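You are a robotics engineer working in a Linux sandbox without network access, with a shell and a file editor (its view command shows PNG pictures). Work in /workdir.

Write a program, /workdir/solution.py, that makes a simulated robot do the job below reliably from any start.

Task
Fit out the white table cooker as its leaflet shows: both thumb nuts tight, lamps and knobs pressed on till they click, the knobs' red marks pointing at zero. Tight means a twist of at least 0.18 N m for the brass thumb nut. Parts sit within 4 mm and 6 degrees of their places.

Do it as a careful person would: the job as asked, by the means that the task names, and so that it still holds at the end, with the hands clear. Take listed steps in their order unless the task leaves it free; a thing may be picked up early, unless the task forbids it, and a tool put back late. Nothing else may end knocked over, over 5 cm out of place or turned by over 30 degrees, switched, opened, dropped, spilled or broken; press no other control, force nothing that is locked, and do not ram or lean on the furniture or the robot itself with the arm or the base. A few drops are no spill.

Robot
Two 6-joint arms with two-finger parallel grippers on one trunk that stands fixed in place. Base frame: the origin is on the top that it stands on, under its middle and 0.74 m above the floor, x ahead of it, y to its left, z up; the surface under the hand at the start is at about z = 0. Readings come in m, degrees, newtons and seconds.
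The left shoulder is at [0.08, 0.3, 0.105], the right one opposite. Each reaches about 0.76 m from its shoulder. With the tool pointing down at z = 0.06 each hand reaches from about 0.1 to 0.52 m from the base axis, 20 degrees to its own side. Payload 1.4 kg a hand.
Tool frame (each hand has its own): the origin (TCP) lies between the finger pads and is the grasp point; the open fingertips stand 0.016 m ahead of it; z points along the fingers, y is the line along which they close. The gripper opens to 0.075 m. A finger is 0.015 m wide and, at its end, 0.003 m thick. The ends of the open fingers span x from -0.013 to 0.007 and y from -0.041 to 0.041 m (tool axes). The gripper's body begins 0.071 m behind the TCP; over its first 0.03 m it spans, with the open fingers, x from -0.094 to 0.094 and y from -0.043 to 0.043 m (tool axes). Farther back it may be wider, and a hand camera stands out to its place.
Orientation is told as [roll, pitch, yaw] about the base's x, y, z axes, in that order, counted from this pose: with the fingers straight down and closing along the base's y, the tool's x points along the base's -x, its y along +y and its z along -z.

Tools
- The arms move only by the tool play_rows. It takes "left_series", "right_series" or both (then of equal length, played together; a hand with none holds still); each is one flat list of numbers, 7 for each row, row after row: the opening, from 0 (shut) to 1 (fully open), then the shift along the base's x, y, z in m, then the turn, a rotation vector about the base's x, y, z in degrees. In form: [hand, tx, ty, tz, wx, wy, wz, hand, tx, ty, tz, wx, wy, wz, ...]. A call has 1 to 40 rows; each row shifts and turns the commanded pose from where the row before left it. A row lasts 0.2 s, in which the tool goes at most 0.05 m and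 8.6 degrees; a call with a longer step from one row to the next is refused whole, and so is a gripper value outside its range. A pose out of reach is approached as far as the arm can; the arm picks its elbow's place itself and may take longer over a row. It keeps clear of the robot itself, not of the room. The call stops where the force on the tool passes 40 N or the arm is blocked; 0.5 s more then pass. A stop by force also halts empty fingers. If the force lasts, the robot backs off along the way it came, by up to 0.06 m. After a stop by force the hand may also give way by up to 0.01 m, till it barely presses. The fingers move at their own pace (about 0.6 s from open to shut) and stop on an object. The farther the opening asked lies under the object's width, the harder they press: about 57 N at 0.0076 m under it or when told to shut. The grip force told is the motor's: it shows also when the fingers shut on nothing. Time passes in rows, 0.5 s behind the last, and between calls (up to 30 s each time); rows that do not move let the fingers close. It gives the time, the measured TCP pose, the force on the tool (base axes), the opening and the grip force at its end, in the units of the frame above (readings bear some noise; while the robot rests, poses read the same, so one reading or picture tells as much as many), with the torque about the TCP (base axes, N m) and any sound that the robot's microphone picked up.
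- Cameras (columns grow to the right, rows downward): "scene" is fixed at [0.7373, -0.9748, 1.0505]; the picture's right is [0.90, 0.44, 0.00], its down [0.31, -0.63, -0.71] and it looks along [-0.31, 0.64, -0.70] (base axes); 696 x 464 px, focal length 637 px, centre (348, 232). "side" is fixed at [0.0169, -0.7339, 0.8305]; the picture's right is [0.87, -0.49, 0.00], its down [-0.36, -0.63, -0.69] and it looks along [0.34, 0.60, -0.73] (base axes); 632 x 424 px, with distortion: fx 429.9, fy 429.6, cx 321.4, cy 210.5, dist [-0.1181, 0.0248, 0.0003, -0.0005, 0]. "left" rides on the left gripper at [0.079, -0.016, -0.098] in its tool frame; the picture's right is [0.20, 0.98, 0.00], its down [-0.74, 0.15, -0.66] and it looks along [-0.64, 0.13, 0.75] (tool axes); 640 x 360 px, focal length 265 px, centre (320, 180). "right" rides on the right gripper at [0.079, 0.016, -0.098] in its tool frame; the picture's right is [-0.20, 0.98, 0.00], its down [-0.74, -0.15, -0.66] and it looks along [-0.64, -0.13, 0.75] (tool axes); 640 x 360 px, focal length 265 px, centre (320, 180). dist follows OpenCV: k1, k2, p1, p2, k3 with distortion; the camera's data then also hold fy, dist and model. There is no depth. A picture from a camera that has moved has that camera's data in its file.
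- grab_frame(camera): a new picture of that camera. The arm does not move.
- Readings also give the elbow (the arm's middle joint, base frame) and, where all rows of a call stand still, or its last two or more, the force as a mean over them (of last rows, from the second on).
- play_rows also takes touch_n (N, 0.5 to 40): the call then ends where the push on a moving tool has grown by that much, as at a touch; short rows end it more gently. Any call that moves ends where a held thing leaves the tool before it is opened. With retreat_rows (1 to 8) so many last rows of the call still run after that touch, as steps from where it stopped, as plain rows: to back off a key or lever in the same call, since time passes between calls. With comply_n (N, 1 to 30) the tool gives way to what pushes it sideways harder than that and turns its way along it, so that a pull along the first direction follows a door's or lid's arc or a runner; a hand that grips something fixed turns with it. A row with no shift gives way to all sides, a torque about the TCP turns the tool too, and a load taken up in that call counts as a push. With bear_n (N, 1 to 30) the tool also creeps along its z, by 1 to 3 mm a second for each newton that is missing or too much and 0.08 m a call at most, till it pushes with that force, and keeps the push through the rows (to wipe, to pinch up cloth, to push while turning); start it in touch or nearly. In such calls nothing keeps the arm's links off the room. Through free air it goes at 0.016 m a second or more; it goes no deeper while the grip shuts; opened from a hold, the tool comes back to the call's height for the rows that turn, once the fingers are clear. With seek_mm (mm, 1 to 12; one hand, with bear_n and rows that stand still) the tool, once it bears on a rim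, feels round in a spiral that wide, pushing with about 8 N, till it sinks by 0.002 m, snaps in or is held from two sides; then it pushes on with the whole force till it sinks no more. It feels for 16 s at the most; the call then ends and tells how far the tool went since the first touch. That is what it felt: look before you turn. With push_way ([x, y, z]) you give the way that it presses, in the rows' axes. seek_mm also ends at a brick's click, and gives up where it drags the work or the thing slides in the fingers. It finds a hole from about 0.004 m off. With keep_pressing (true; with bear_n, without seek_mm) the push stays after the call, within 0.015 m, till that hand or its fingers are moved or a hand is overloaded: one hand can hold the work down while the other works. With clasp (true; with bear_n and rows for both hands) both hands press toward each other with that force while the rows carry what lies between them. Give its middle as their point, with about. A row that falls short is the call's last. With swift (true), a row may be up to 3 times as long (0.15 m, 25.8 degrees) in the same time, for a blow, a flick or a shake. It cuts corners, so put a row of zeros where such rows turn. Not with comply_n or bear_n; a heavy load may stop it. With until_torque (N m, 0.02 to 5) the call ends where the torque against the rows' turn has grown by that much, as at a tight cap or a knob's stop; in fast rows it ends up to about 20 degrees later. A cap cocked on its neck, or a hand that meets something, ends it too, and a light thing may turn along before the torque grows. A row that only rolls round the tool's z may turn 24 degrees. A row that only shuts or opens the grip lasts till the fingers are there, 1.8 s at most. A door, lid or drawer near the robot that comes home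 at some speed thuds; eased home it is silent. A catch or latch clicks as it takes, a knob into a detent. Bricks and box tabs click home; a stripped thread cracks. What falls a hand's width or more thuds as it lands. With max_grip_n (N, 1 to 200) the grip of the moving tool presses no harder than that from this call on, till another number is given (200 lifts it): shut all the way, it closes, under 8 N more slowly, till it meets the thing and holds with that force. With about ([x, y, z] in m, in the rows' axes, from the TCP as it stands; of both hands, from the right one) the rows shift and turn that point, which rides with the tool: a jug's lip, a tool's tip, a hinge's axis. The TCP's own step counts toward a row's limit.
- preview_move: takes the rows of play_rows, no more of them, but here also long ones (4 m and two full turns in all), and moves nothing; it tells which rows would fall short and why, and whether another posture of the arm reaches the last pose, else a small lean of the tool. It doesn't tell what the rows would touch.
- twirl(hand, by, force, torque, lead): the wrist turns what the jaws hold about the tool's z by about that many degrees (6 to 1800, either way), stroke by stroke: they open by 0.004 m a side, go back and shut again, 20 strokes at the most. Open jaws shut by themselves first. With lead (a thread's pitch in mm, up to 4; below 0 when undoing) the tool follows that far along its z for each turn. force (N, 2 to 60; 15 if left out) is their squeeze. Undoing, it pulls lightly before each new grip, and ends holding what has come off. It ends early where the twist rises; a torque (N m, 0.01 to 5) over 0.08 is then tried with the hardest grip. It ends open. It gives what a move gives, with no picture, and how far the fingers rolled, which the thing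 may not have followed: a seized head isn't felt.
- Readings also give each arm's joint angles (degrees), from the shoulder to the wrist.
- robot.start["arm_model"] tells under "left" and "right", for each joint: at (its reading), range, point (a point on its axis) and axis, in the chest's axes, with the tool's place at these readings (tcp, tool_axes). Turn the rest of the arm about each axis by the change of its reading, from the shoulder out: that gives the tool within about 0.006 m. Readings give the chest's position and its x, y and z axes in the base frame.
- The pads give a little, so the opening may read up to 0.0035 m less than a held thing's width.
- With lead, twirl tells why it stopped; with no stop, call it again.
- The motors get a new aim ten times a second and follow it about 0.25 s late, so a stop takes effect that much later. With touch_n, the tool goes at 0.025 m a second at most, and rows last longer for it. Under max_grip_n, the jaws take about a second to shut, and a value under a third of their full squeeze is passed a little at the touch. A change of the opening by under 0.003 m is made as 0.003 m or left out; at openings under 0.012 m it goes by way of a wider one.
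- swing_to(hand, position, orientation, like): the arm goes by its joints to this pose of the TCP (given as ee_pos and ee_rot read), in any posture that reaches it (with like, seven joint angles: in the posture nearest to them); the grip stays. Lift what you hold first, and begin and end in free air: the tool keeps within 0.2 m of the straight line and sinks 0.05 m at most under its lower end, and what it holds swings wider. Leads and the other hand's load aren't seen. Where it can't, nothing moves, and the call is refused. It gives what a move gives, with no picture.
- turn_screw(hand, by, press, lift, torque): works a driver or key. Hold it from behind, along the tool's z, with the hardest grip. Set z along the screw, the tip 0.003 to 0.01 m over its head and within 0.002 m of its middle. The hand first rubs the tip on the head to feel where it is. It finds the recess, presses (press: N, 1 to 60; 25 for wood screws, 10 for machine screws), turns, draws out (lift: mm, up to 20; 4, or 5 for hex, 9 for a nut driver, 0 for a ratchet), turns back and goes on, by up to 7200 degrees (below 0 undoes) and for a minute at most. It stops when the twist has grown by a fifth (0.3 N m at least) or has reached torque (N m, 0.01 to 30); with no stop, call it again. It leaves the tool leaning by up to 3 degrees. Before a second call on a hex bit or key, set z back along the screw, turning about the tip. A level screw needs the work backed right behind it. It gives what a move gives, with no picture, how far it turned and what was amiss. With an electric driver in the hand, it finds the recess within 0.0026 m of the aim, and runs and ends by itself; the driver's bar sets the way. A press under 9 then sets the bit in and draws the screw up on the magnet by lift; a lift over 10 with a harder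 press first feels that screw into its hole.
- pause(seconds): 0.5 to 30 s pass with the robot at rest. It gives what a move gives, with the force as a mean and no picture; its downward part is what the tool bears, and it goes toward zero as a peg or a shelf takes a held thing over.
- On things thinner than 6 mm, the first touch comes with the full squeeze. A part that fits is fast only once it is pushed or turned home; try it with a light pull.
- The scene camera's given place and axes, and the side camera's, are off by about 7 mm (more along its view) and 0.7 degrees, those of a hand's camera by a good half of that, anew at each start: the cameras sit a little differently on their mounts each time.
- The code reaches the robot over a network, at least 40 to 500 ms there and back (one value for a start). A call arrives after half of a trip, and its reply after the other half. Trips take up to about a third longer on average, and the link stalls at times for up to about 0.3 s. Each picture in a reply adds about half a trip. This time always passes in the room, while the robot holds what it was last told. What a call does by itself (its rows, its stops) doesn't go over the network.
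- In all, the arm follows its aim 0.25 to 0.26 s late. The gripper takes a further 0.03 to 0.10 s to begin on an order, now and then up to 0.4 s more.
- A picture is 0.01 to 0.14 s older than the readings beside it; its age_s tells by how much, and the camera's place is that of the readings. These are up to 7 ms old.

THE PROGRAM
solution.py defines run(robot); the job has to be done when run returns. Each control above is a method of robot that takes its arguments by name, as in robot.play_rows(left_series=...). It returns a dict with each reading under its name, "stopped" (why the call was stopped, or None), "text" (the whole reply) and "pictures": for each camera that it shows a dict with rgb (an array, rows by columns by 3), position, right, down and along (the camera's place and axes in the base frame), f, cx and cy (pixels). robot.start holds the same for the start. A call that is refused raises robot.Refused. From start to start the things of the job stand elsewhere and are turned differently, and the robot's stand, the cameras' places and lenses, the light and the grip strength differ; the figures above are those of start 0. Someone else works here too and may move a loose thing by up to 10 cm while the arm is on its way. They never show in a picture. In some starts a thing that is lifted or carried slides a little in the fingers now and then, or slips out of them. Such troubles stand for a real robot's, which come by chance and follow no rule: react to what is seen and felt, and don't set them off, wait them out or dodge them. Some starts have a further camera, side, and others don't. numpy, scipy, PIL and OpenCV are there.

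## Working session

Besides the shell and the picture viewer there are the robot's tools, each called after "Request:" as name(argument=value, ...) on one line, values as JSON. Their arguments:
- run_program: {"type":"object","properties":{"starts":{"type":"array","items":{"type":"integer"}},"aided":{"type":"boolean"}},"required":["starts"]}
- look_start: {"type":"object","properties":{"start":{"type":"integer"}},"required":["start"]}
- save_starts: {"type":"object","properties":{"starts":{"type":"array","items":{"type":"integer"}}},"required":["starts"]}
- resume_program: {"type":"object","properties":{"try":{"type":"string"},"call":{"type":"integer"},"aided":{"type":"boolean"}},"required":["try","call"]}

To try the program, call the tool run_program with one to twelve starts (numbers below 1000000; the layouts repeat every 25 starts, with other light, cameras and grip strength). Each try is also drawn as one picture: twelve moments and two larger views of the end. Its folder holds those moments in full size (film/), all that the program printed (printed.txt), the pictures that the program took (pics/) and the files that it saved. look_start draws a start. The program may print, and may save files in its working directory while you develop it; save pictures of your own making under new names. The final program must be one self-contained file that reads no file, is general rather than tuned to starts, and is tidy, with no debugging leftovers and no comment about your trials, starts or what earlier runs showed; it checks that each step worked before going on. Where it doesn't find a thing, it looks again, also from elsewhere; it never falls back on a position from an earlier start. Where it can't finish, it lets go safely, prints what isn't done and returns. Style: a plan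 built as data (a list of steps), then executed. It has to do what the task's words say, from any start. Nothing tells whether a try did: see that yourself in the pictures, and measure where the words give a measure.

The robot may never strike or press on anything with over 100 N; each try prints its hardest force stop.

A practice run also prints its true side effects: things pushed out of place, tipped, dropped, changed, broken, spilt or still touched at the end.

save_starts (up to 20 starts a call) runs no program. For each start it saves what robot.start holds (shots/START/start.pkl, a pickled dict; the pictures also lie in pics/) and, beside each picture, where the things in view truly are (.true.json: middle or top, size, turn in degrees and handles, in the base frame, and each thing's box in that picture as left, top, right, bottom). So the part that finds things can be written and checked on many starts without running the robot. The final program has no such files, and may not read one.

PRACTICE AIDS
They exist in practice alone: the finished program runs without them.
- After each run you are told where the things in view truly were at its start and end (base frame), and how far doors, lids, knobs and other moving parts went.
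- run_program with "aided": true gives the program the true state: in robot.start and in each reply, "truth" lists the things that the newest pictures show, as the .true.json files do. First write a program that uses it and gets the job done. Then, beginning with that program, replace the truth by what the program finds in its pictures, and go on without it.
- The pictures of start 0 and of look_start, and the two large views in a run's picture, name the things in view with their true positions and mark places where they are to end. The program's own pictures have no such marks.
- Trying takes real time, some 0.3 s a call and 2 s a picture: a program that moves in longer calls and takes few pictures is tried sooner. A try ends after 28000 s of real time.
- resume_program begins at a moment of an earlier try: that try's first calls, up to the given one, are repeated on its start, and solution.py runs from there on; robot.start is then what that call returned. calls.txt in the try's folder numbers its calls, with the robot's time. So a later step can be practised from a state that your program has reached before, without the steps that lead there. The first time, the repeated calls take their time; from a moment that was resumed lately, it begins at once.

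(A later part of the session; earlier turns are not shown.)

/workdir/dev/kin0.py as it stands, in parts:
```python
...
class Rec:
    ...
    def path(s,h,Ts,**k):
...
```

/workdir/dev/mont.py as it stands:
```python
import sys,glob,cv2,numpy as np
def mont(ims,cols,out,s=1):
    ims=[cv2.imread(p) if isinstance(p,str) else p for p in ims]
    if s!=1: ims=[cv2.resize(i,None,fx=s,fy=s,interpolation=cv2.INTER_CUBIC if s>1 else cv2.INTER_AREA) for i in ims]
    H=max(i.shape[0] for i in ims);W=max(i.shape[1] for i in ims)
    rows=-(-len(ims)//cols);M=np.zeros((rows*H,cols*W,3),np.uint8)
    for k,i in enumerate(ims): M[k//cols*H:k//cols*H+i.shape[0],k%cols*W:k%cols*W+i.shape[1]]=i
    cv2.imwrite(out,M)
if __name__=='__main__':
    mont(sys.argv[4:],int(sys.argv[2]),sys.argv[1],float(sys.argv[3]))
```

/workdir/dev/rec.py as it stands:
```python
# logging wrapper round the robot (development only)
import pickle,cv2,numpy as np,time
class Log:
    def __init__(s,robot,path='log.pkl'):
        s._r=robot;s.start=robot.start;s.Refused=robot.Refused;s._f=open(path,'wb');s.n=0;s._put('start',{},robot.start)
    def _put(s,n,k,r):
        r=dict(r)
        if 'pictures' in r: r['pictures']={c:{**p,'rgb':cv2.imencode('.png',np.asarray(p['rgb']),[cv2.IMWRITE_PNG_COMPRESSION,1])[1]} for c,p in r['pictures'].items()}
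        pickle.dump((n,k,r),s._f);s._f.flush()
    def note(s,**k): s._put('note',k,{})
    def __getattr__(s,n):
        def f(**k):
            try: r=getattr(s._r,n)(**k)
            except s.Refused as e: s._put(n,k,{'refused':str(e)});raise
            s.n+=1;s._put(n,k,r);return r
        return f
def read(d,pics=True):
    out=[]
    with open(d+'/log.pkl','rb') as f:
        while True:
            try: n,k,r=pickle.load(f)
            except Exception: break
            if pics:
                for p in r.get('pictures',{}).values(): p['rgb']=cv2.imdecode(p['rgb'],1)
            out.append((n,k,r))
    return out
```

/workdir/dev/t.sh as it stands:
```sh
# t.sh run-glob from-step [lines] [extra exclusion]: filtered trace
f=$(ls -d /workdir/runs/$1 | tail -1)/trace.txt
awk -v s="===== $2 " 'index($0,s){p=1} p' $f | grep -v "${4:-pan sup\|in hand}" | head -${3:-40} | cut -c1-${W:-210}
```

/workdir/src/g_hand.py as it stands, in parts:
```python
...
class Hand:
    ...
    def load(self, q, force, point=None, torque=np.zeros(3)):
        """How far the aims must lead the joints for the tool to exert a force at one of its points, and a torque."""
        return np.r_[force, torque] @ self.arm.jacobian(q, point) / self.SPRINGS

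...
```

```bash
cd /workdir; sh dev/t.sh 017_start82 22 75 "marks\|in hand" | cut -c1-150; export OMP_NUM_THREADS=1; python3 - <<'E'
import sys; sys.path.insert(0,'/workdir/dev')
import rec
for d in ('88','81'):
  L=[e for e in rec.read('/workdir/runs/017_start'+d,False) if 'refused' not in e[2]]
  for n,e in enumerate(L):
    r=e[2]
    if r.get('stopped'): print(d,n,r['stopped'][:20],r['right_moment'],r['right_contact_force'],r['right_grip_force'],r['right_grip_width'])
E
```

```text
 213 ===== 22 fit right knob try 1 t 468 real 707
 213 plan knob ['-9.00 right', '1.14 left'] tilt 30
 216 track knob sup 0.85/0.82 n 149 mean 4.9 merit 1.34 moved [1.1 1.0 0.1 | 0.1 -0.0 1.9] #30
 217 grip off [-0.7 -0.5 -1.1 | -0.1 -0.3 0.2]
 218 width 32.6 of 34.0 force 27 [0.6 0.0 0.3 | -0.1 0.1 0.0]
 220 track knob sup 0.85/0.73 n 90 mean 3.2 merit 1.16 moved [-0.9 0.2 0.6 | 0.3 0.9 0.4] #31
 220 goal quality 1.29
 222 pan sup 0.77 n 110 [0.1 -0.9 0.9 | -0.0 0.1 -0.2]
 222 track knob sup 0.84/0.84 n 63 mean -0.1 merit 0.83 moved [-0.7 0.0 0.6 | 0.2 1.3 -0.1] #32
 222 track knob sup 0.86/0.83 n 63 mean 0.0 merit 0.86 moved [-1.8 0.1 1.1 | 0.1 1.6 -0.1] #33
 222 track knob sup 0.86/0.54 n 63 mean 0.1 merit 0.86 moved [-2.1 0.1 1.2 | 0.1 1.7 -0.1] #34
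 224 dab 0 hover [-2.  -1.7  4.3] aim [0. 0.] landed [-0.6 -0.5 -0.8] [ 0.4 -0.6 -0.1] [-0.8, 1.4, -0.6]
 225 pan sup 0.71 n 139 [-0.2 -1.2 1.3 | -0.2 0.1 -0.2]
 225 track knob sup 0.86/0.36 n 88 mean -0.2 merit 0.83 moved [-1.1 0.2 0.6 | 0.2 1.1 0.3] #35
 225 track knob sup 0.89/0.25 n 87 mean -0.1 merit 0.87 moved [-2.1 0.3 1.1 | -0.0 1.6 0.3] #36
 225 track knob sup 0.88/0.40 n 87 mean -0.1 merit 0.87 moved [-2.3 0.3 1.2 | -0.1 1.6 0.3] #37
 225 seen [-0.2 -0.1 9.3 | 0.5 -0.6 -0.1] high 9.5 early 0 
 227 dab 1 hover [-0.3  0.4 -0.8] aim [0.5  0.25] landed [ 1.1  0.2 -1.4] [ 0.5 -0.8 -0. ] [0.0, 0.0, 2.7]
 229 dab 2 hover [1.1 0.3 2.9] aim [-0.5  0.5] landed [-1.  -0.2 -0.8] [ 0.4 -0.5 -0.1] [-0.9, -0.1, -0.5]
 231 dab 3 hover [-1.6 -0.9 -0.3] aim [0. 1.] landed [-0.1  1.6  0.2] [ 1.1 -1.1  0.1] [-1.1, 0.4, 0.2]
 233 dab 4 hover [0.2 2.4 2.2] aim [ 0.25 -1.  ] landed [ 0.4 -1.4 -0. ] [ 0.3 -1.1  0.2] [0.3, 0.6, -1.1]
 235 dab 5 hover [ 0.3 -1.   0.9] aim [0.  0.5] landed [ 0.2 -0.2  0.2] [ 0.7 -1.1  0. ] [-0.1, 0.7, -0.3]
 237 dab 6 hover [ 0.5 -0.3  1.5] aim [-1.    0.75] landed [-1.   0.5  1.5] [ 0.8 -1.1  0.2] [-1.1, -0.2, 0.9]
 238 pan sup 0.71 n 141 [-1.6 -2.4 1.3 | -0.2 0.1 -0.4]
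 238 track knob sup 0.82/0.82 n 86 mean 0.1 merit 0.82 moved [-1.0 0.1 0.5 | 0.1 1.0 0.2] #38
 238 track knob sup 0.86/0.30 n 85 mean -0.1 merit 0.84 moved [-2.3 0.2 1.2 | -0.0 1.5 0.2] #39
 238 track knob sup 0.86/0.41 n 85 mean -0.1 merit 0.84 moved [-2.5 0.3 1.3 | -0.1 1.4 0.2] #40
 238 seen [0.4 1.7 12.1 | 0.8 -1.1 0.4] high 12.5 early 0 
 240 dab 7 hover [-0.3  2.4  2.6] aim [-0.25 -0.25] landed [ 0.4 -0.2 -0.9] [ 0.5 -1.1  0. ] [-1.2, 1.1, 0.0]
 242 dab 8 hover [ 1.5 -0.1  2.2] aim [-0.75 -0.25] landed [-0.1 -0.7  0.9] [ 0.1 -1.  -0. ] [0.2, -0.2, -0.2]
 244 dab 9 hover [-0.7 -0.5  1.5] aim [-1.    0.25] landed [-1.9  1.7 -0.4] [ 0.8 -0.4  0.1] [-1.9, 1.3, 1.3]
 246 dab 10 hover [-1.6  2.  -0.2] aim [-1.    0.25] landed [-1.4  0.3 -0.4] [ 0.5 -0.6  0.1] [1.6, -0.3, 0.6]
 248 dab 11 hover [-1.9  0.5  1.9] aim [-0.75 -0.75] landed [-1.   0.2 -1.3] [ 0.3 -0.8  0.1] [-1.3, 1.7, 0.1]
 250 dab 12 hover [-1.1  0.4  1.4] aim [ 0.  -1.5] landed [-0.1 -1.3 -0.3] [ 0.1 -1.2  0.2] [-1.6, 0.9, 1.4]
 251 pan sup 0.69 n 144 [-1.7 -2.1 0.9 | -0.2 0.2 -0.4]
 251 track knob sup 0.82/0.78 n 88 mean -0.0 merit 0.81 moved [-1.0 0.1 0.5 | 0.2 1.0 0.1] #41
 251 track knob sup 0.84/0.26 n 88 mean -0.0 merit 0.83 moved [-2.2 0.3 1.1 | 0.2 1.4 0.3] #42
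 251 track knob sup 0.84/0.36 n 88 mean -0.0 merit 0.84 moved [-2.3 0.4 1.2 | 0.2 1.4 0.3] #43
 251 seen [-0.1 -1.6 10.6 | 0.1 -1.2 0.2] high 10.9 early 0 
 253 dab 13 hover [ 0.7 -2.2  3.7] aim [-0.5  1. ] landed [-0.1  0.5 -1.9] [ 0.9 -1.1  0.3] [0.2, 1.0, -0.7]
 255 dab 14 hover [ 0.4 -1.   5.3] aim [-1.5  -1.25] landed [-1.6 -1.9  0.2] [ 0.5 -0.7  0.1] [0.9, -0.8, 2.6]
 257 dab 15 hover [-1.1 -2.4  4.8] aim [ 1.25 -1.25] landed [ 1.5 -2.  -0.2] [ 0.9 -1.5  0.1] [-1.7, 1.6, 2.1]
 259 dab 16 hover [-1.4  1.3  7. ] aim [-0.5  1.5] landed [-0.8  0.5 -0.3] [ 0.  -0.6 -0.1] [-1.2, 1.6, 2.2]
 261 dab 17 hover [-1.3 -0.4 -0.1] aim [ 1.  -0.5] landed [ 1.  -0.1 -0.6] [ 0.2 -1.3  0.2] [-0.5, 0.6, -0.1]
 263 dab 18 hover [1.2 0.4 0.8] aim [-0.5  2. ] landed [ 0.6  2.1 -1.4] [ 0.6 -1.1  0.2] [-0.3, 1.4, 0.5]
 264 pan sup 0.71 n 143 [-1.0 -1.8 1.1 | -0.2 0.1 -0.3]
 264 track knob sup 0.84/0.34 n 89 mean -0.2 merit 0.81 moved [-1.1 0.2 0.6 | 0.3 1.2 0.3] #44
 264 track knob sup 0.88/0.31 n 88 mean -0.1 merit 0.86 moved [-2.1 0.3 1.1 | 0.3 1.4 0.3] #45
 264 track knob sup 0.88/0.35 n 88 mean -0.1 merit 0.86 moved [-2.3 0.4 1.3 | 0.3 1.4 0.3] #46
 264 seen [-0.2 1.7 8.9 | 0.6 -1.0 0.1] high 9.2 early 0 
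 266 dab 19 hover [-0.6  1.6  1.1] aim [ 1.5  -0.75] landed [ 1.3 -1.4 -0.5] [-0.1 -1.5  0. ] [-2.3, 2.3, 1.9]
 268 dab 20 hover [ 1.8 -0.9  2. ] aim [1.75 0.25] landed [ 0.5  1.2 -2.2] [ 0.6 -1.4  0.2] [-2.0, 2.3, -1.1]
 270 dab 21 hover [1.3 1.3 5.5] aim [2. 0.] landed [ 1.9 -0.8  0. ] [ 0.2 -2.  -0.1] [-1.1, 0.2, 3.0]
 272 dab 22 hover [-1.8  1.9  4.1] aim [-1.25  1.75] landed [-1.3  1.4 -0.6] [ 0.1 -0.3  0. ] [-2.4, 2.0, 0.8]
 274 dab 23 hover [-1.2  0.3  3.5] aim [2. 1.] landed [ 2.3  1.6 -1. ] [ 0.4 -1.4 -0.1] [-2.0, 2.5, -0.4]
 276 dab 24 hover [2.9 1.9 6.4] aim [ 0.25 -0.75] landed [ 0.7 -0.9 -0.3] [-0.8 -0.9 -0. ] [-1.6, 1.6, -0.3]
 277 pan sup 0.73 n 134 [-0.8 -1.1 1.0 | -0.2 0.1 -0.3]
 277 track knob sup 0.82/0.82 n 87 mean -0.0 merit 0.81 moved [-1.0 0.1 0.5 | 0.2 1.2 0.2] #47
 277 track knob sup 0.85/0.25 n 87 mean 0.0 merit 0.84 moved [-2.2 0.4 1.1 | 0.2 1.5 0.4] #48
 277 track knob sup 0.85/0.37 n 87 mean -0.0 merit 0.84 moved [-2.4 0.4 1.3 | 0.2 1.6 0.4] #49
 277 seen [0.5 -1.6 10.3 | -0.8 -0.9 -0.1] high 10.7 early 0 
 279 dab 25 hover [0.8 1.6 3.8] aim [0. 2.] landed [-1.6  2.1  0.6] [ 0.1  0.1 -0.1] [-2.4, 2.7, -1.3]
 281 dab 26 hover [-2.6  2.7  8.3] aim [0.75 1.75] landed [0.5 3.  1.6] [ 0.1 -1.   0.1] [0.5, 0.3, -0.7]
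 283 dab 27 hover [0.8 2.2 4.6] aim [1. 1.] landed [1.7 2.1 0.4] [-0.2 -1.4 -0.1] [0.0, -0.6, 0.8]
 285 dab 28 hover [2.  2.1 2.3] aim [0.75 0.5 ] landed [ 1.2  1.2 -0.9] [-0.6 -1.1  0.1] [-0.6, 0.8, -0.4]
 287 dab 29 hover [1.2 0.9 4.2] aim [0.75 0.  ] landed [ 0.5 -0.3  1.3] [-1.2 -1.3 -0.1] [-0.1, -0.2, 0.3]
 289 dab 30 hover [ 0.  -0.3  3.5] aim [-0.5  1.5] landed [0.2 1.3 0.4] [-0.9 -1.4  0. ] [-0.5, 1.2, -1.0]
 290 pan sup 0.71 n 140 [-1.7 -2.2 1.1 | -0.2 0.1 -0.4]
 290 track knob sup 0.84/0.84 n 88 mean 0.0 merit 0.84 moved [-1.0 0.1 0.5 | 0.2 1.1 0.2] #50
 290 track knob sup 0.88/0.24 n 86 mean -0.1 merit 0.86 moved [-2.3 0.3 1.1 | 0.1 1.6 0.2] #51
 290 track knob sup 0.87/0.32 n 86 mean -0.1 merit 0.86 moved [-2.5 0.3 1.2 | 0.0 1.7 0.2] #52
 290 seen [1.1 2.4 10.8 | -0.9 -1.4 0.2] high 11.3 early 0 
 292 dab 31 hover [0.4 3.6 4.4] aim [-0.75 -0.75] landed [-0.9  0.1  0.4] [-2.1 -1.1 -0.1] [-0.2, 1.0, -0.1]
 292 stopover 1.0 [ 0.322 -0.134  0.008]
 297 track knob sup 0.77/0.78 n 143 mean 4.7 merit 1.24 moved [-0.0 2.8 -0.1 | 0.1 0.1 -0.4] #53
88 151 stopped in row 16 (r [0.02, -0.01, 0.02] [0.5, -0.4, 0.3] 0.3 0.0126
88 159 stopped in row 22 (r [-0.02, -0.02, 0.05] [2.6, -0.7, -0.3] 1.9 0.0076
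88 167 stopped in row 17 (r [0.0, -0.04, 0.02] [0.5, -0.3, 0.4] 1.3 0.0145
88 175 stopped in row 21 (r [0.01, -0.03, 0.01] [-0.2, 0.7, -0.7] 0.0 0.0
88 182 stopped in row 17 (r [0.0, -0.04, 0.0] [1.5, 0.0, -0.3] 41.6 0.0
88 189 stopped in row 18 (r [-0.02, -0.03, 0.02] [1.1, 0.5, 0.3] 1.0 0.01
88 197 stopped in row 17 (r [0.02, -0.02, 0.02] [3.0, 0.6, -0.3] 0.9 0.0073
88 205 stopped in row 20 (r [-0.01, -0.01, 0.0] [2.0, -0.3, -1.8] 0.0 0.0
88 212 stopped in row 12 (r [-0.02, -0.01, 0.03] [1.2, 1.9, -0.8] 0.9 0.0117
88 220 stopped in row 11 (r [0.02, -0.04, 0.0] [0.1, 2.0, 0.9] 41.6 0.0
88 227 stopped in row 17 (r [0.0, -0.05, 0.0] [2.7, 0.1, 0.9] 41.9 0.0
88 234 stopped in row 17 (r [0.01, -0.04, 0.0] [0.6, 0.6, 0.2] 1.0 0.0099
81 162 stopped in row 19 (r [0.03, -0.01, 0.0] [-1.0, -0.6, -0.2] 0.1 0.0
81 169 stopped in row 18 (r [0.02, 0.0, 0.02] [1.5, 0.0, 0.1] 0.1 0.0
81 176 stopped in row 14 (r [-0.01, 0.01, -0.01] [-1.1, -0.1, 0.8] 0.9 0.0121
81 184 stopped in row 17 (r [0.0, -0.02, 0.04] [0.4, 0.5, 0.6] 0.0 0.0
81 191 stopped in row 14 (r [-0.01, 0.01, -0.01] [1.6, 2.0, -0.2] 1.6 0.0016
81 198 stopped in row 14 (r [0.03, 0.0, 0.02] [0.1, 1.1, 0.3] 20.4 0.0
81 205 stopped in row 15 (r [0.01, -0.03, 0.02] [1.5, 1.4, 0.3] 1.5 0.0085
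81 213 stopped in row 18 (r [0.01, 0.0, 0.02] [0.5, -0.3, -0.1] 0.0 0.0
81 220 stopped in row 20 (r [0.03, 0.03, -0.01] [3.7, -1.6, -0.4] 11.9 0.0
81 227 stopped in row 26 (r [0.01, 0.02, 0.0] [1.1, -0.6, 0.8] 13.7 0.0179
81 235 stopped in row 26 (r [0.02, -0.02, -0.02] [0.4, 0.5, 1.1] 0.9 0.0
81 246 stopped in row 27 (r [-0.02, 0.04, -0.01] [1.5, -1.4, 1.7] 1.8 0.0047
```

```bash
cd /workdir; export OMP_NUM_THREADS=1; python3 - <<'E'
import sys,json,glob; sys.path.insert(0,'/workdir/dev')
from lib import *
seen={}
for f in glob.glob('shots/*/pics/*.true.json'):
    J=json.load(open(f));J=J if isinstance(J,list) else J.get('things',J)
    for t in J:
        seen.setdefault(t['name'],[]).append(t)
for n,v in seen.items():
    print(n,len(v),collections.Counter(tuple(t['size']) for t in v).most_common(2),{k:x for k,x in v[0].items() if k not in('name','size','box')})
for k in dict.fromkeys(PARTS): print(k.name,(np.ptp(k.shape.corners,axis=0)/MM).round(1))
E
sed -n 75,182p src/c_shape.py
```

```text
table cooker pan 100 [((0.406, 0.286, 0.053), 100)] {'centre': [0.333, 0.004, 0.027], 'yaw': 90.0, 'tilt': 0, 'foot_top_z': [0.0, 0.053]}
support spring 596 [((0.015, 0.015, 0.02), 596)] {'centre': [0.311, -0.455, 0.01], 'yaw': -78.0, 'tilt': 0, 'foot_top_z': [0.0, 0.02]}
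cooker element 200 [((0.189, 0.165, 0.029), 200)] {'centre': [0.229, -0.345, 0.023], 'yaw': 180.0, 'tilt': 0, 'foot_top_z': [0.008, 0.037]}
energy regulator 200 [((0.042, 0.034, 0.047), 200)] {'centre': [0.449, 0.402, 0.032], 'yaw': 90.0, 'tilt': 0, 'foot_top_z': [0.008, 0.055]}
porcelain terminal block 100 [((0.042, 0.022, 0.02), 100)] {'centre': [0.456, 0.254, 0.018], 'yaw': 90.0, 'tilt': 0, 'foot_top_z': [0.008, 0.028]}
suppressor capacitor 100 [((0.026, 0.015, 0.022), 100)] {'centre': [0.407, 0.248, 0.019], 'yaw': 90.0, 'tilt': 0, 'foot_top_z': [0.008, 0.03]}
control panel 100 [((0.37, 0.056, 0.003), 100)] {'centre': [0.134, -0.002, 0.026], 'yaw': 90.0, 'tilt': 0, 'foot_top_z': [0.024, 0.027]}
brass thumb nut 100 [((0.026, 0.026, 0.014), 100)] {'centre': [0.359, 0.244, 0.015], 'yaw': -90.0, 'tilt': 0, 'foot_top_z': [0.008, 0.022]}
control knob 100 [((0.034, 0.034, 0.017), 100)] {'centre': [0.381, 0.354, 0.017], 'yaw': 90.0, 'tilt': 0, 'foot_top_z': [0.008, 0.025]}
orange pilot lamp 4 [((0.016, 0.016, 0.028), 4)] {'centre': [0.474, -0.262, 0.022], 'yaw': 109.0, 'tilt': 0, 'foot_top_z': [0.008, 0.037]}
support spring [14.5 14.5 19.8]
capacitor [14.8 25.8 22. ]
terminal block [21.8 41.6 18.9]
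energy regulator [33.7 41.6 46.5]
element [187.6 164.8  27.2]
control panel [ 56.  370.    3.2]
thumb nut [26.4 26.4 14.2]
orange lamp [15.3 15.3 27.3]
red lamp [15.3 15.3 27.3]
knob [33.9 33.7 17.1]
    grow = 2 / (1 + math.cos(a))
    ring = [(r * math.cos(a), r * math.sin(s * a)) for r, s in ((inner, -1), (outer, -1), (outer, 1), (inner, 1))]
    wedge = Solid(*(np.array([(x * grow, y * grow, c) for x, y in ring]) * MM for c in z), paint, **options)
    return [wedge.at(turn(EZ, 2 * a * k)) for k in range(sides)]


class Shape:
    """Solids with what is needed to cast rays at them and to draw their edges."""

    def __init__(self, solids):
        self.solids = list(solids)
        width = max(len(s.low) for s in self.solids) + 2
        count = len(self.solids)
        self.normal, self.offset = np.zeros((count, width, 3)), np.ones((count, width))
        self.paint = np.zeros((count, width), int)
        self.centre, self.radius = np.zeros((count, 3)), np.zeros(count)
        edges = []
        for i, s in enumerate(self.solids):
            n = len(s.low)
            corners = np.vstack([s.low, s.high])
            centre = self.centre[i] = corners.mean(0)
            self.radius[i] = np.linalg.norm(corners - centre, axis=1).max()
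            low2, high2 = np.roll(s.low, -1, 0), np.roll(s.high, -1, 0)
            normals = unit(np.vstack([np.cross(high2 - s.low, s.high - low2),
                                      np.cross(s.low, low2).sum(0), np.cross(s.high, high2).sum(0)]))
            spots = np.vstack([(s.low + low2 + s.high + high2) / 4, s.low.mean(0), s.high.mean(0)])
            normals *= np.sign(np.sum(normals * (spots - centre), 1))[:, None]
            self.normal[i, :n + 2], self.offset[i, :n + 2] = normals, np.sum(normals * spots, 1)
            self.paint[i, :n + 1], self.paint[i, n + 1] = PAINT[s.paint], PAINT[s.top]
            side = np.arange(n)
            begin, end = np.vstack([s.low, s.high, s.low]), np.vstack([low2, high2, s.high])
            one, two = np.r_[side, side, side], np.r_[side * 0 + n, side * 0 + n + 1, np.roll(side, 1)]
            length = np.linalg.norm(end - begin, axis=1)
            pieces = np.maximum(np.round(length / s.step), length > 0.6 * MM).astype(int)
            pieces[:n] *= length[-1] > 0.3 * MM
            k = np.repeat(np.arange(3 * n), pieces)
            along = (np.arange(len(k)) - np.repeat(np.cumsum(pieces) - pieces, pieces) + 0.5) / pieces[k]
            edges.append(np.c_[begin[k] + along[:, None] * (end - begin)[k], unit(end - begin)[k],
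                               normals[one[k]], normals[two[k]], s.smooth & (k >= 2 * n)])
        edges = np.vstack(edges)
        self.points, self.tangents = edges[:, 0:3], edges[:, 3:6]
        self.face_a, self.face_b, self.smooth = edges[:, 6:9], edges[:, 9:12], edges[:, 12] > 0
        self.corners = np.vstack([np.vstack([s.low, s.high]) for s in self.solids])
        self.middle = (self.corners.min(0) + self.corners.max(0)) / 2
        self.reach = np.linalg.norm(self.corners - self.middle, axis=1).max()

    def skin(self, count=100):
        """Samples of the outer surface, enough of each paint: points, normals, paints and areas."""
        rng = np.random.default_rng(0)
        quads, normals, paints = [], [], []
        for s, normal, paint in zip(self.solids, self.normal, self.paint):
            n = len(s.low)
            for a, b, faces in ((s.low, s.high, np.arange(n)), (s.low, s.low * 0 + s.low.mean(0), [n] * n),
                                (s.high, s.high * 0 + s.high.mean(0), [n + 1] * n)):
                quads.append(np.stack([a, np.roll(a, -1, 0), np.roll(b, -1, 0), b], 1))
                normals.append(normal[faces])
                paints.append(paint[faces])
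        quads, normals, paints = np.vstack(quads), np.vstack(normals), np.concatenate(paints)
        corners = np.vstack([quads[:, :3], quads[:, [0, 2, 3]]])
        areas = np.linalg.norm(np.cross(corners[:, 1] - corners[:, 0], corners[:, 2] - corners[:, 0]), axis=1) / 2
        k = np.searchsorted(np.cumsum(areas), (np.arange(40 * count) + 0.5) * areas.sum() / (40 * count))
        points = np.einsum("nk,nkc->nc", rng.dirichlet(np.ones(3), len(k)), corners[k])
        normals, paints = normals[k % len(quads)], paints[k % len(quads)]
        outside = np.ones(len(k), bool)
        for normal, offset in zip(self.normal, self.offset):
            outside &= ((points + 0.05 * MM * normals) @ normal.T > offset).any(1)
        chosen, shares = [], []
        for paint in np.unique(paints[outside]):
            own = np.flatnonzero(outside & (paints == paint))
            number = min(len(own), max(14, count * len(own) // outside.sum()))
            chosen += list(own[((np.arange(number) + 0.5) * len(own) / number).astype(int)])
            shares += [len(own) / number * areas.sum() / len(k)] * number
        return points[chosen], normals[chosen], paints[chosen], np.array(shares)

    def cast(self, eye, rays):
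        """Distance, paint and normal of what each unit ray hits first; FAR and -1 for a miss."""
        to = self.centre - eye
        reach = rays @ to.T
        ray, solid = np.nonzero((reach * reach > np.sum(to * to, 1) - self.radius ** 2) & (reach > -self.radius))
        rate = np.einsum("pkc,pc->pk", self.normal[solid], rays[ray])
        room = (self.offset - self.normal @ eye)[solid]
        t = room / np.where(np.abs(rate) < 1e-12, 1e-12, rate)
        enter = np.where(rate <= -1e-12, t, -np.inf)
        face = enter.argmax(1)
        near = enter[np.arange(len(face)), face]
        hit = np.flatnonzero((near < np.where(rate > -1e-12, t, np.inf).min(1, initial=np.inf)) & (near > 0))
        hit = hit[np.argsort(-near[hit])]
        depth, paint, normal = np.full(len(rays), FAR), np.full(len(rays), -1), np.zeros((len(rays), 3))
        depth[ray[hit]] = near[hit]
        paint[ray[hit]] = self.paint[solid[hit], face[hit]]
        normal[ray[hit]] = self.normal[solid[hit], face[hit]]
        return depth, paint, normal

    def outline(self, eye, keep=True):
        """Edge samples that show from the eye: indices, outward directions, paints inside and outside."""
        sight = self.points - eye
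        a, b = np.sum(sight * self.face_a, 1) < 0, np.sum(sight * self.face_b, 1) < 0
        k = np.flatnonzero(((a != b) | (a & b & ~self.smooth)) & keep)
        distance = np.linalg.norm(sight[k], axis=1)
        rays = sight[k] / distance[:, None]
        cross = np.cross(rays, self.tangents[k])
        steep = np.linalg.norm(cross, axis=1) > 0.25
        cross = unit(cross)
        cross *= np.where(np.sum(cross * (self.face_a[k] + self.face_b[k]), 1) < 0, -1, 1)[:, None]
        both = self.cast(eye, unit(np.vstack([rays - 0.0015 * cross, rays + 0.0015 * cross])))
        (d1, d2), (p1, p2), (n1, n2) = (np.split(column, 2) for column in both)
        own = np.abs(np.minimum(d1, d2) - distance) < 2 * MM
        real = (p1 != p2) | (np.sum(n1 * n2, 1) < 0.8) | (np.abs(d1 - d2) > 3 * MM)
```

```bash
cd /workdir; ls; wc -l src/*.py; cat dev/cfg.json; cat src/a_base.py src/b_arm.py
```

```text
dev
pics
runs
shots
solution.py
src
start0
v
vz.py
    99 src/a_base.py
   148 src/b_arm.py
   184 src/c_shape.py
   214 src/d_models.py
   190 src/e_vision.py
   341 src/f_world.py
   321 src/g_hand.py
   126 src/h_survey.py
   225 src/i_plan.py
   154 src/j_job.py
   412 src/k_job.py
  2414 total
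{"cap":1100,"steps":{"76":[8,9,13,22,23,24,25,26,27],"81":[13,14,15,16,17],"82":[8,9,13,22,23,24,25,26,27],"83":[13,18,19,20,21],"88":[13,14,15,18,19,20,21],"89":[13,14,15,16,17,18,19,20,21],"87":[8,9,13,18,19,22,23,24]},"extra":"dev/x2.py"}
import collections
import itertools
import math

import cv2
import numpy as np
from scipy import ndimage
from scipy.spatial.transform import Rotation

cv2.setNumThreads(1)

MM = 0.001
DEG = math.pi / 180
EX, EY, EZ = np.eye(3)
HANDS = ("left", "right")
FAR = 9.0
TRACE = False


# ------------------------------------------------------------------------------------------------
# Frames
# ------------------------------------------------------------------------------------------------

def rot(w):
    """Rotation matrix of a rotation vector."""
    return cv2.Rodrigues(np.asarray(w, float))[0]


def rotvec(R):
    return Rotation.from_matrix(R[:3, :3]).as_rotvec()


def frame(R=None, p=(0, 0, 0)):
    T = np.eye(4)
    if R is not None:
        T[:3, :3] = R
    T[:3, 3] = p
    return T


def shift(x=0.0, y=0.0, z=0.0):
    return frame(None, (x, y, z))


def turn(axis, angle):
    return frame(rot(np.asarray(axis, float) * angle))


def inv(T):
    return frame(T[:3, :3].T, -T[:3, :3].T @ T[:3, 3])


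def apply(T, X):
    return np.asarray(X) @ T[:3, :3].T + T[:3, 3]


def unit(v):
    v = np.asarray(v, float)
    return v / np.maximum(np.linalg.norm(v, axis=-1, keepdims=True), 1e-12)


def norm(v):
    return float(np.linalg.norm(v))


def wrap(angle, period=2 * math.pi):
    return (angle + period / 2) % period - period / 2


def moved(T, step):
    """T shifted by step[:3] and turned about its own origin by step[3:], both in outer axes."""
    return frame(rot(step[3:]) @ T[:3, :3], T[:3, 3] + step[:3])


def gap(A, B):
    """The step that takes frame B to frame A."""
    return np.r_[A[:3, 3] - B[:3, 3], rotvec(A[:3, :3] @ B[:3, :3].T)]


def yaw_of(T):
    return math.atan2(T[1, 0] - T[0, 1], T[0, 0] + T[1, 1])


def angle_between(a, b):
    return math.atan2(norm(np.cross(a, b)), float(np.dot(a, b)))


def swing(a, b):
    """The shortest rotation that takes direction a to direction b."""
    axis = np.cross(a, b)
    if norm(axis) < 1e-9:
        axis = np.cross(a, EX if abs(a[0]) < 0.9 else EY)
    return rot(unit(axis) * angle_between(a, b))


def stiffness(shift_sd, turn_sd):
    """Information matrix of a pose that is known within these deviations."""
    sd = np.r_[np.broadcast_to(shift_sd, 3), np.broadcast_to(turn_sd, 3)]
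    return np.diag(sd ** -2.0)


# ------------------------------------------------------------------------------------------------
# Arm geometry, and the errors that lie between its readings and its true pose
# ------------------------------------------------------------------------------------------------

DOWN = np.diag([-1.0, 1.0, -1.0])
JOINT_LOW = np.array([-140, -60, -60, -178, -86, -118]) * DEG
JOINT_HIGH = np.array([140, 118, 85, -2, 88, 118]) * DEG
SHOULDER_OUT, UPPER_ARM, FOREARM, FOREARM_RISE, WRIST_DROP = 0.02, 0.264, 0.245, 0.06, 0.074
WRIST_TO_TCP = np.array([0.044, 0.0, 0.1663])
LINK_MASS = (1.47, 0.98, 0.47, 0.4, 0.75)


def about_axis(k, angle):
    """Rotation matrices about coordinate axis k, for an array of angles."""
    R = np.zeros(np.shape(angle) + (3, 3))
    i, j = (k + 1) % 3, (k + 2) % 3
    R[..., k, k] = 1
    R[..., i, i] = R[..., j, j] = np.cos(angle)
    R[..., j, i] = np.sin(angle)
    R[..., i, j] = -R[..., j, i]
    return R


class Arm:
    """Joint angles are as the motors read them; true poses are in the frame of the work."""

    BASE, OFFSET, SAG, PLAY, MOUNT = slice(0, 6), slice(6, 12), slice(12, 18), slice(18, 24), slice(24, 30)
    TYPICAL = np.r_[np.zeros(12), np.array([0.04, 0.04, 0.045, 0.45, 0.7, 0.5]) * DEG,
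                    np.array([-0.17, -0.05, -0.04, -0.03, -0.06, -0.04]) * DEG, np.zeros(6)]
    SPREAD = np.r_[0.03, 0.03, 0.01, np.array([1.2, 1.2, 4]) * DEG, np.full(6, 2.2 * DEG),
                   np.array([0.001, 0.02, 0.025, 0.22, 0.35, 0.4]) * DEG, np.full(6, 0.05 * DEG),
                   np.full(3, 4 * MM), np.full(3, 0.35 * DEG)]

    def __init__(self, shoulder, mount):
        self.shoulder, self.mount_drawn = np.array(shoulder), mount
        self.side = np.sign(self.shoulder[1])
        self.error, self.doubt = self.TYPICAL.copy(), np.diag(self.SPREAD ** 2)
        self.white = np.ones(3, np.float32)

    def chain(self, q):
        """Tool frames as read, with the point and axis of each joint, for an array of postures."""
        q = np.asarray(q)
        pitch = np.cumsum(q[..., 1:4], -1)
        heading = about_axis(2, q[..., 0])
        upper, fore, wrist = (heading @ about_axis(1, pitch[..., k]) for k in range(3))
        roll = wrist @ about_axis(0, q[..., 4])
        first = self.shoulder + 0 * heading[..., 0]
        second = first + SHOULDER_OUT * heading[..., 0]
        third = second + UPPER_ARM * upper[..., 2]
        fourth = third + FOREARM * fore[..., 0] + FOREARM_RISE * fore[..., 2]
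        centre = fourth - WRIST_DROP * wrist[..., 2]
        T = np.zeros(q.shape[:-1] + (4, 4))
        T[..., :3, :3] = roll @ about_axis(2, q[..., 5]) @ DOWN
        T[..., :3, 3] = centre + T[..., :3, :3] @ WRIST_TO_TCP
        T[..., 3, 3] = 1
        across = heading[..., 1]
        return (T, np.stack([first, second, third, fourth, centre, centre], -2),
                np.stack([heading[..., 2], across, across, across, wrist[..., 0], roll[..., 2]], -2))

    def solve(self, T):
        """Joint angles for an array of tool frames as read; NaN beyond the arm's length."""
        R = T[..., :3, :3]
        centre = T[..., :3, 3] - R @ WRIST_TO_TCP - self.shoulder
        heading = np.arctan2(centre[..., 1], centre[..., 0])
        M = about_axis(2, -heading) @ R @ DOWN
        pitch = np.arctan2(M[..., 0, 2], M[..., 2, 2])
        out = np.hypot(centre[..., 0], centre[..., 1]) - SHOULDER_OUT + WRIST_DROP * np.sin(pitch)
        up = centre[..., 2] + WRIST_DROP * np.cos(pitch)
        fore = math.hypot(FOREARM, FOREARM_RISE)
        cosine = (out ** 2 + up ** 2 - UPPER_ARM ** 2 - fore ** 2) / (2 * UPPER_ARM * fore)
        bend = np.arccos(np.where(np.abs(cosine) < 1, cosine, np.nan))
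        lean = np.arctan2(out, up) - np.arctan2(fore * np.sin(bend), UPPER_ARM + fore * np.cos(bend))
        elbow = bend - math.atan2(FOREARM, FOREARM_RISE)
        return np.stack([heading, lean, elbow, pitch - lean - elbow, -np.arcsin(np.clip(M[..., 1, 2], -1, 1)),
                         np.arctan2(M[..., 1, 0], M[..., 1, 1])], -1)

    def weight_torque(self, q):
        T, points, axes = self.chain(q)
        middles = [points[..., 1:3, :].mean(-2), points[..., 2:4, :].mean(-2), points[..., 4, :], points[..., 4, :],
                   T[..., :3, 3] + T[..., :3, :3] @ np.array([-0.03, 0, -0.1])]
        torque = np.zeros(np.shape(q))
        for link, (mass, middle) in enumerate(zip(LINK_MASS, middles)):
            lever = middle[..., None, :] - points
            torque[..., :link + 2] += 9.81 * mass * (lever[..., 0] * axes[..., 1]
                                                     - lever[..., 1] * axes[..., 0])[..., :link + 2]
        return torque

    def bend(self, q, way):
        return self.error[self.OFFSET] + self.error[self.SAG] * self.weight_torque(q) + self.error[self.PLAY] * way

    @property
    def base(self):
        return moved(frame(None, self.shoulder), self.error[self.BASE]) @ frame(None, -self.shoulder)

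    @property
    def mount(self):
        return moved(self.mount_drawn, self.error[self.MOUNT])

    def tool(self, q, way=0):
        """True tool frames; way tells in which sense each joint moved last."""
        return self.base @ self.chain(q + self.bend(q, way))[0]

    def posture(self, T, way=0):
        """Joint readings at which the tool truly is at T."""
        q = self.solve(inv(self.base) @ T)
        return q - self.bend(q - self.error[self.OFFSET], way)

    def jacobian(self, q, point=None):
        """Shift of a point (the TCP by default) and turn of the tool, for each joint's turn."""
        T, points, axes = self.chain(q)
        spot = T[:3, 3] if point is None else apply(T, point)
        return np.vstack([np.cross(axes, spot - points).T, axes.T])

    def slopes(self, q, way, point=None):
        """The jacobian of the true arm."""
        return np.kron(np.eye(2), self.base[:3, :3]) @ self.jacobian(q + self.bend(q, way), point)

    def camera_slopes(self, q, way):
        """The true camera frame and its change with each of the errors."""
        T = self.tool(q, way)
        C = T @ self.mount
        by_base = np.eye(6)
        by_base[:3, 3:] = np.cross(np.eye(3), C[:3, 3] - apply(self.base, self.shoulder)).T
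        by_joint = self.slopes(q, way, self.mount[:3, 3])
        return C, np.hstack([by_base, by_joint, by_joint * self.weight_torque(q), by_joint * way,
                             np.kron(np.eye(2), T[:3, :3])])

    def calibrate(self, sightings, mounts=()):
        """Fits the errors to lists of (q, way, camera frame, information) and of (mount frame, information)."""
        for _ in range(5):
            H = np.diag(self.SPREAD ** -2.0)
            g = H @ (self.TYPICAL - self.error)
            for q, way, seen, information in sightings:
                C, slopes = self.camera_slopes(q, way)
                H += slopes.T @ information @ slopes
                g += slopes.T @ information @ gap(seen, C)
            for seen, information in mounts:
                H[self.MOUNT, self.MOUNT] += information
                g[self.MOUNT] += information @ gap(seen, self.mount)
            self.error = self.error + np.linalg.solve(H, g)
        self.doubt = np.linalg.inv(H)


def room_in_joints(q):
    """How far the joints are from their limits, for an array of postures."""
    return np.nan_to_num(np.minimum(q - JOINT_LOW, JOINT_HIGH - q), nan=-1).min(-1)
```

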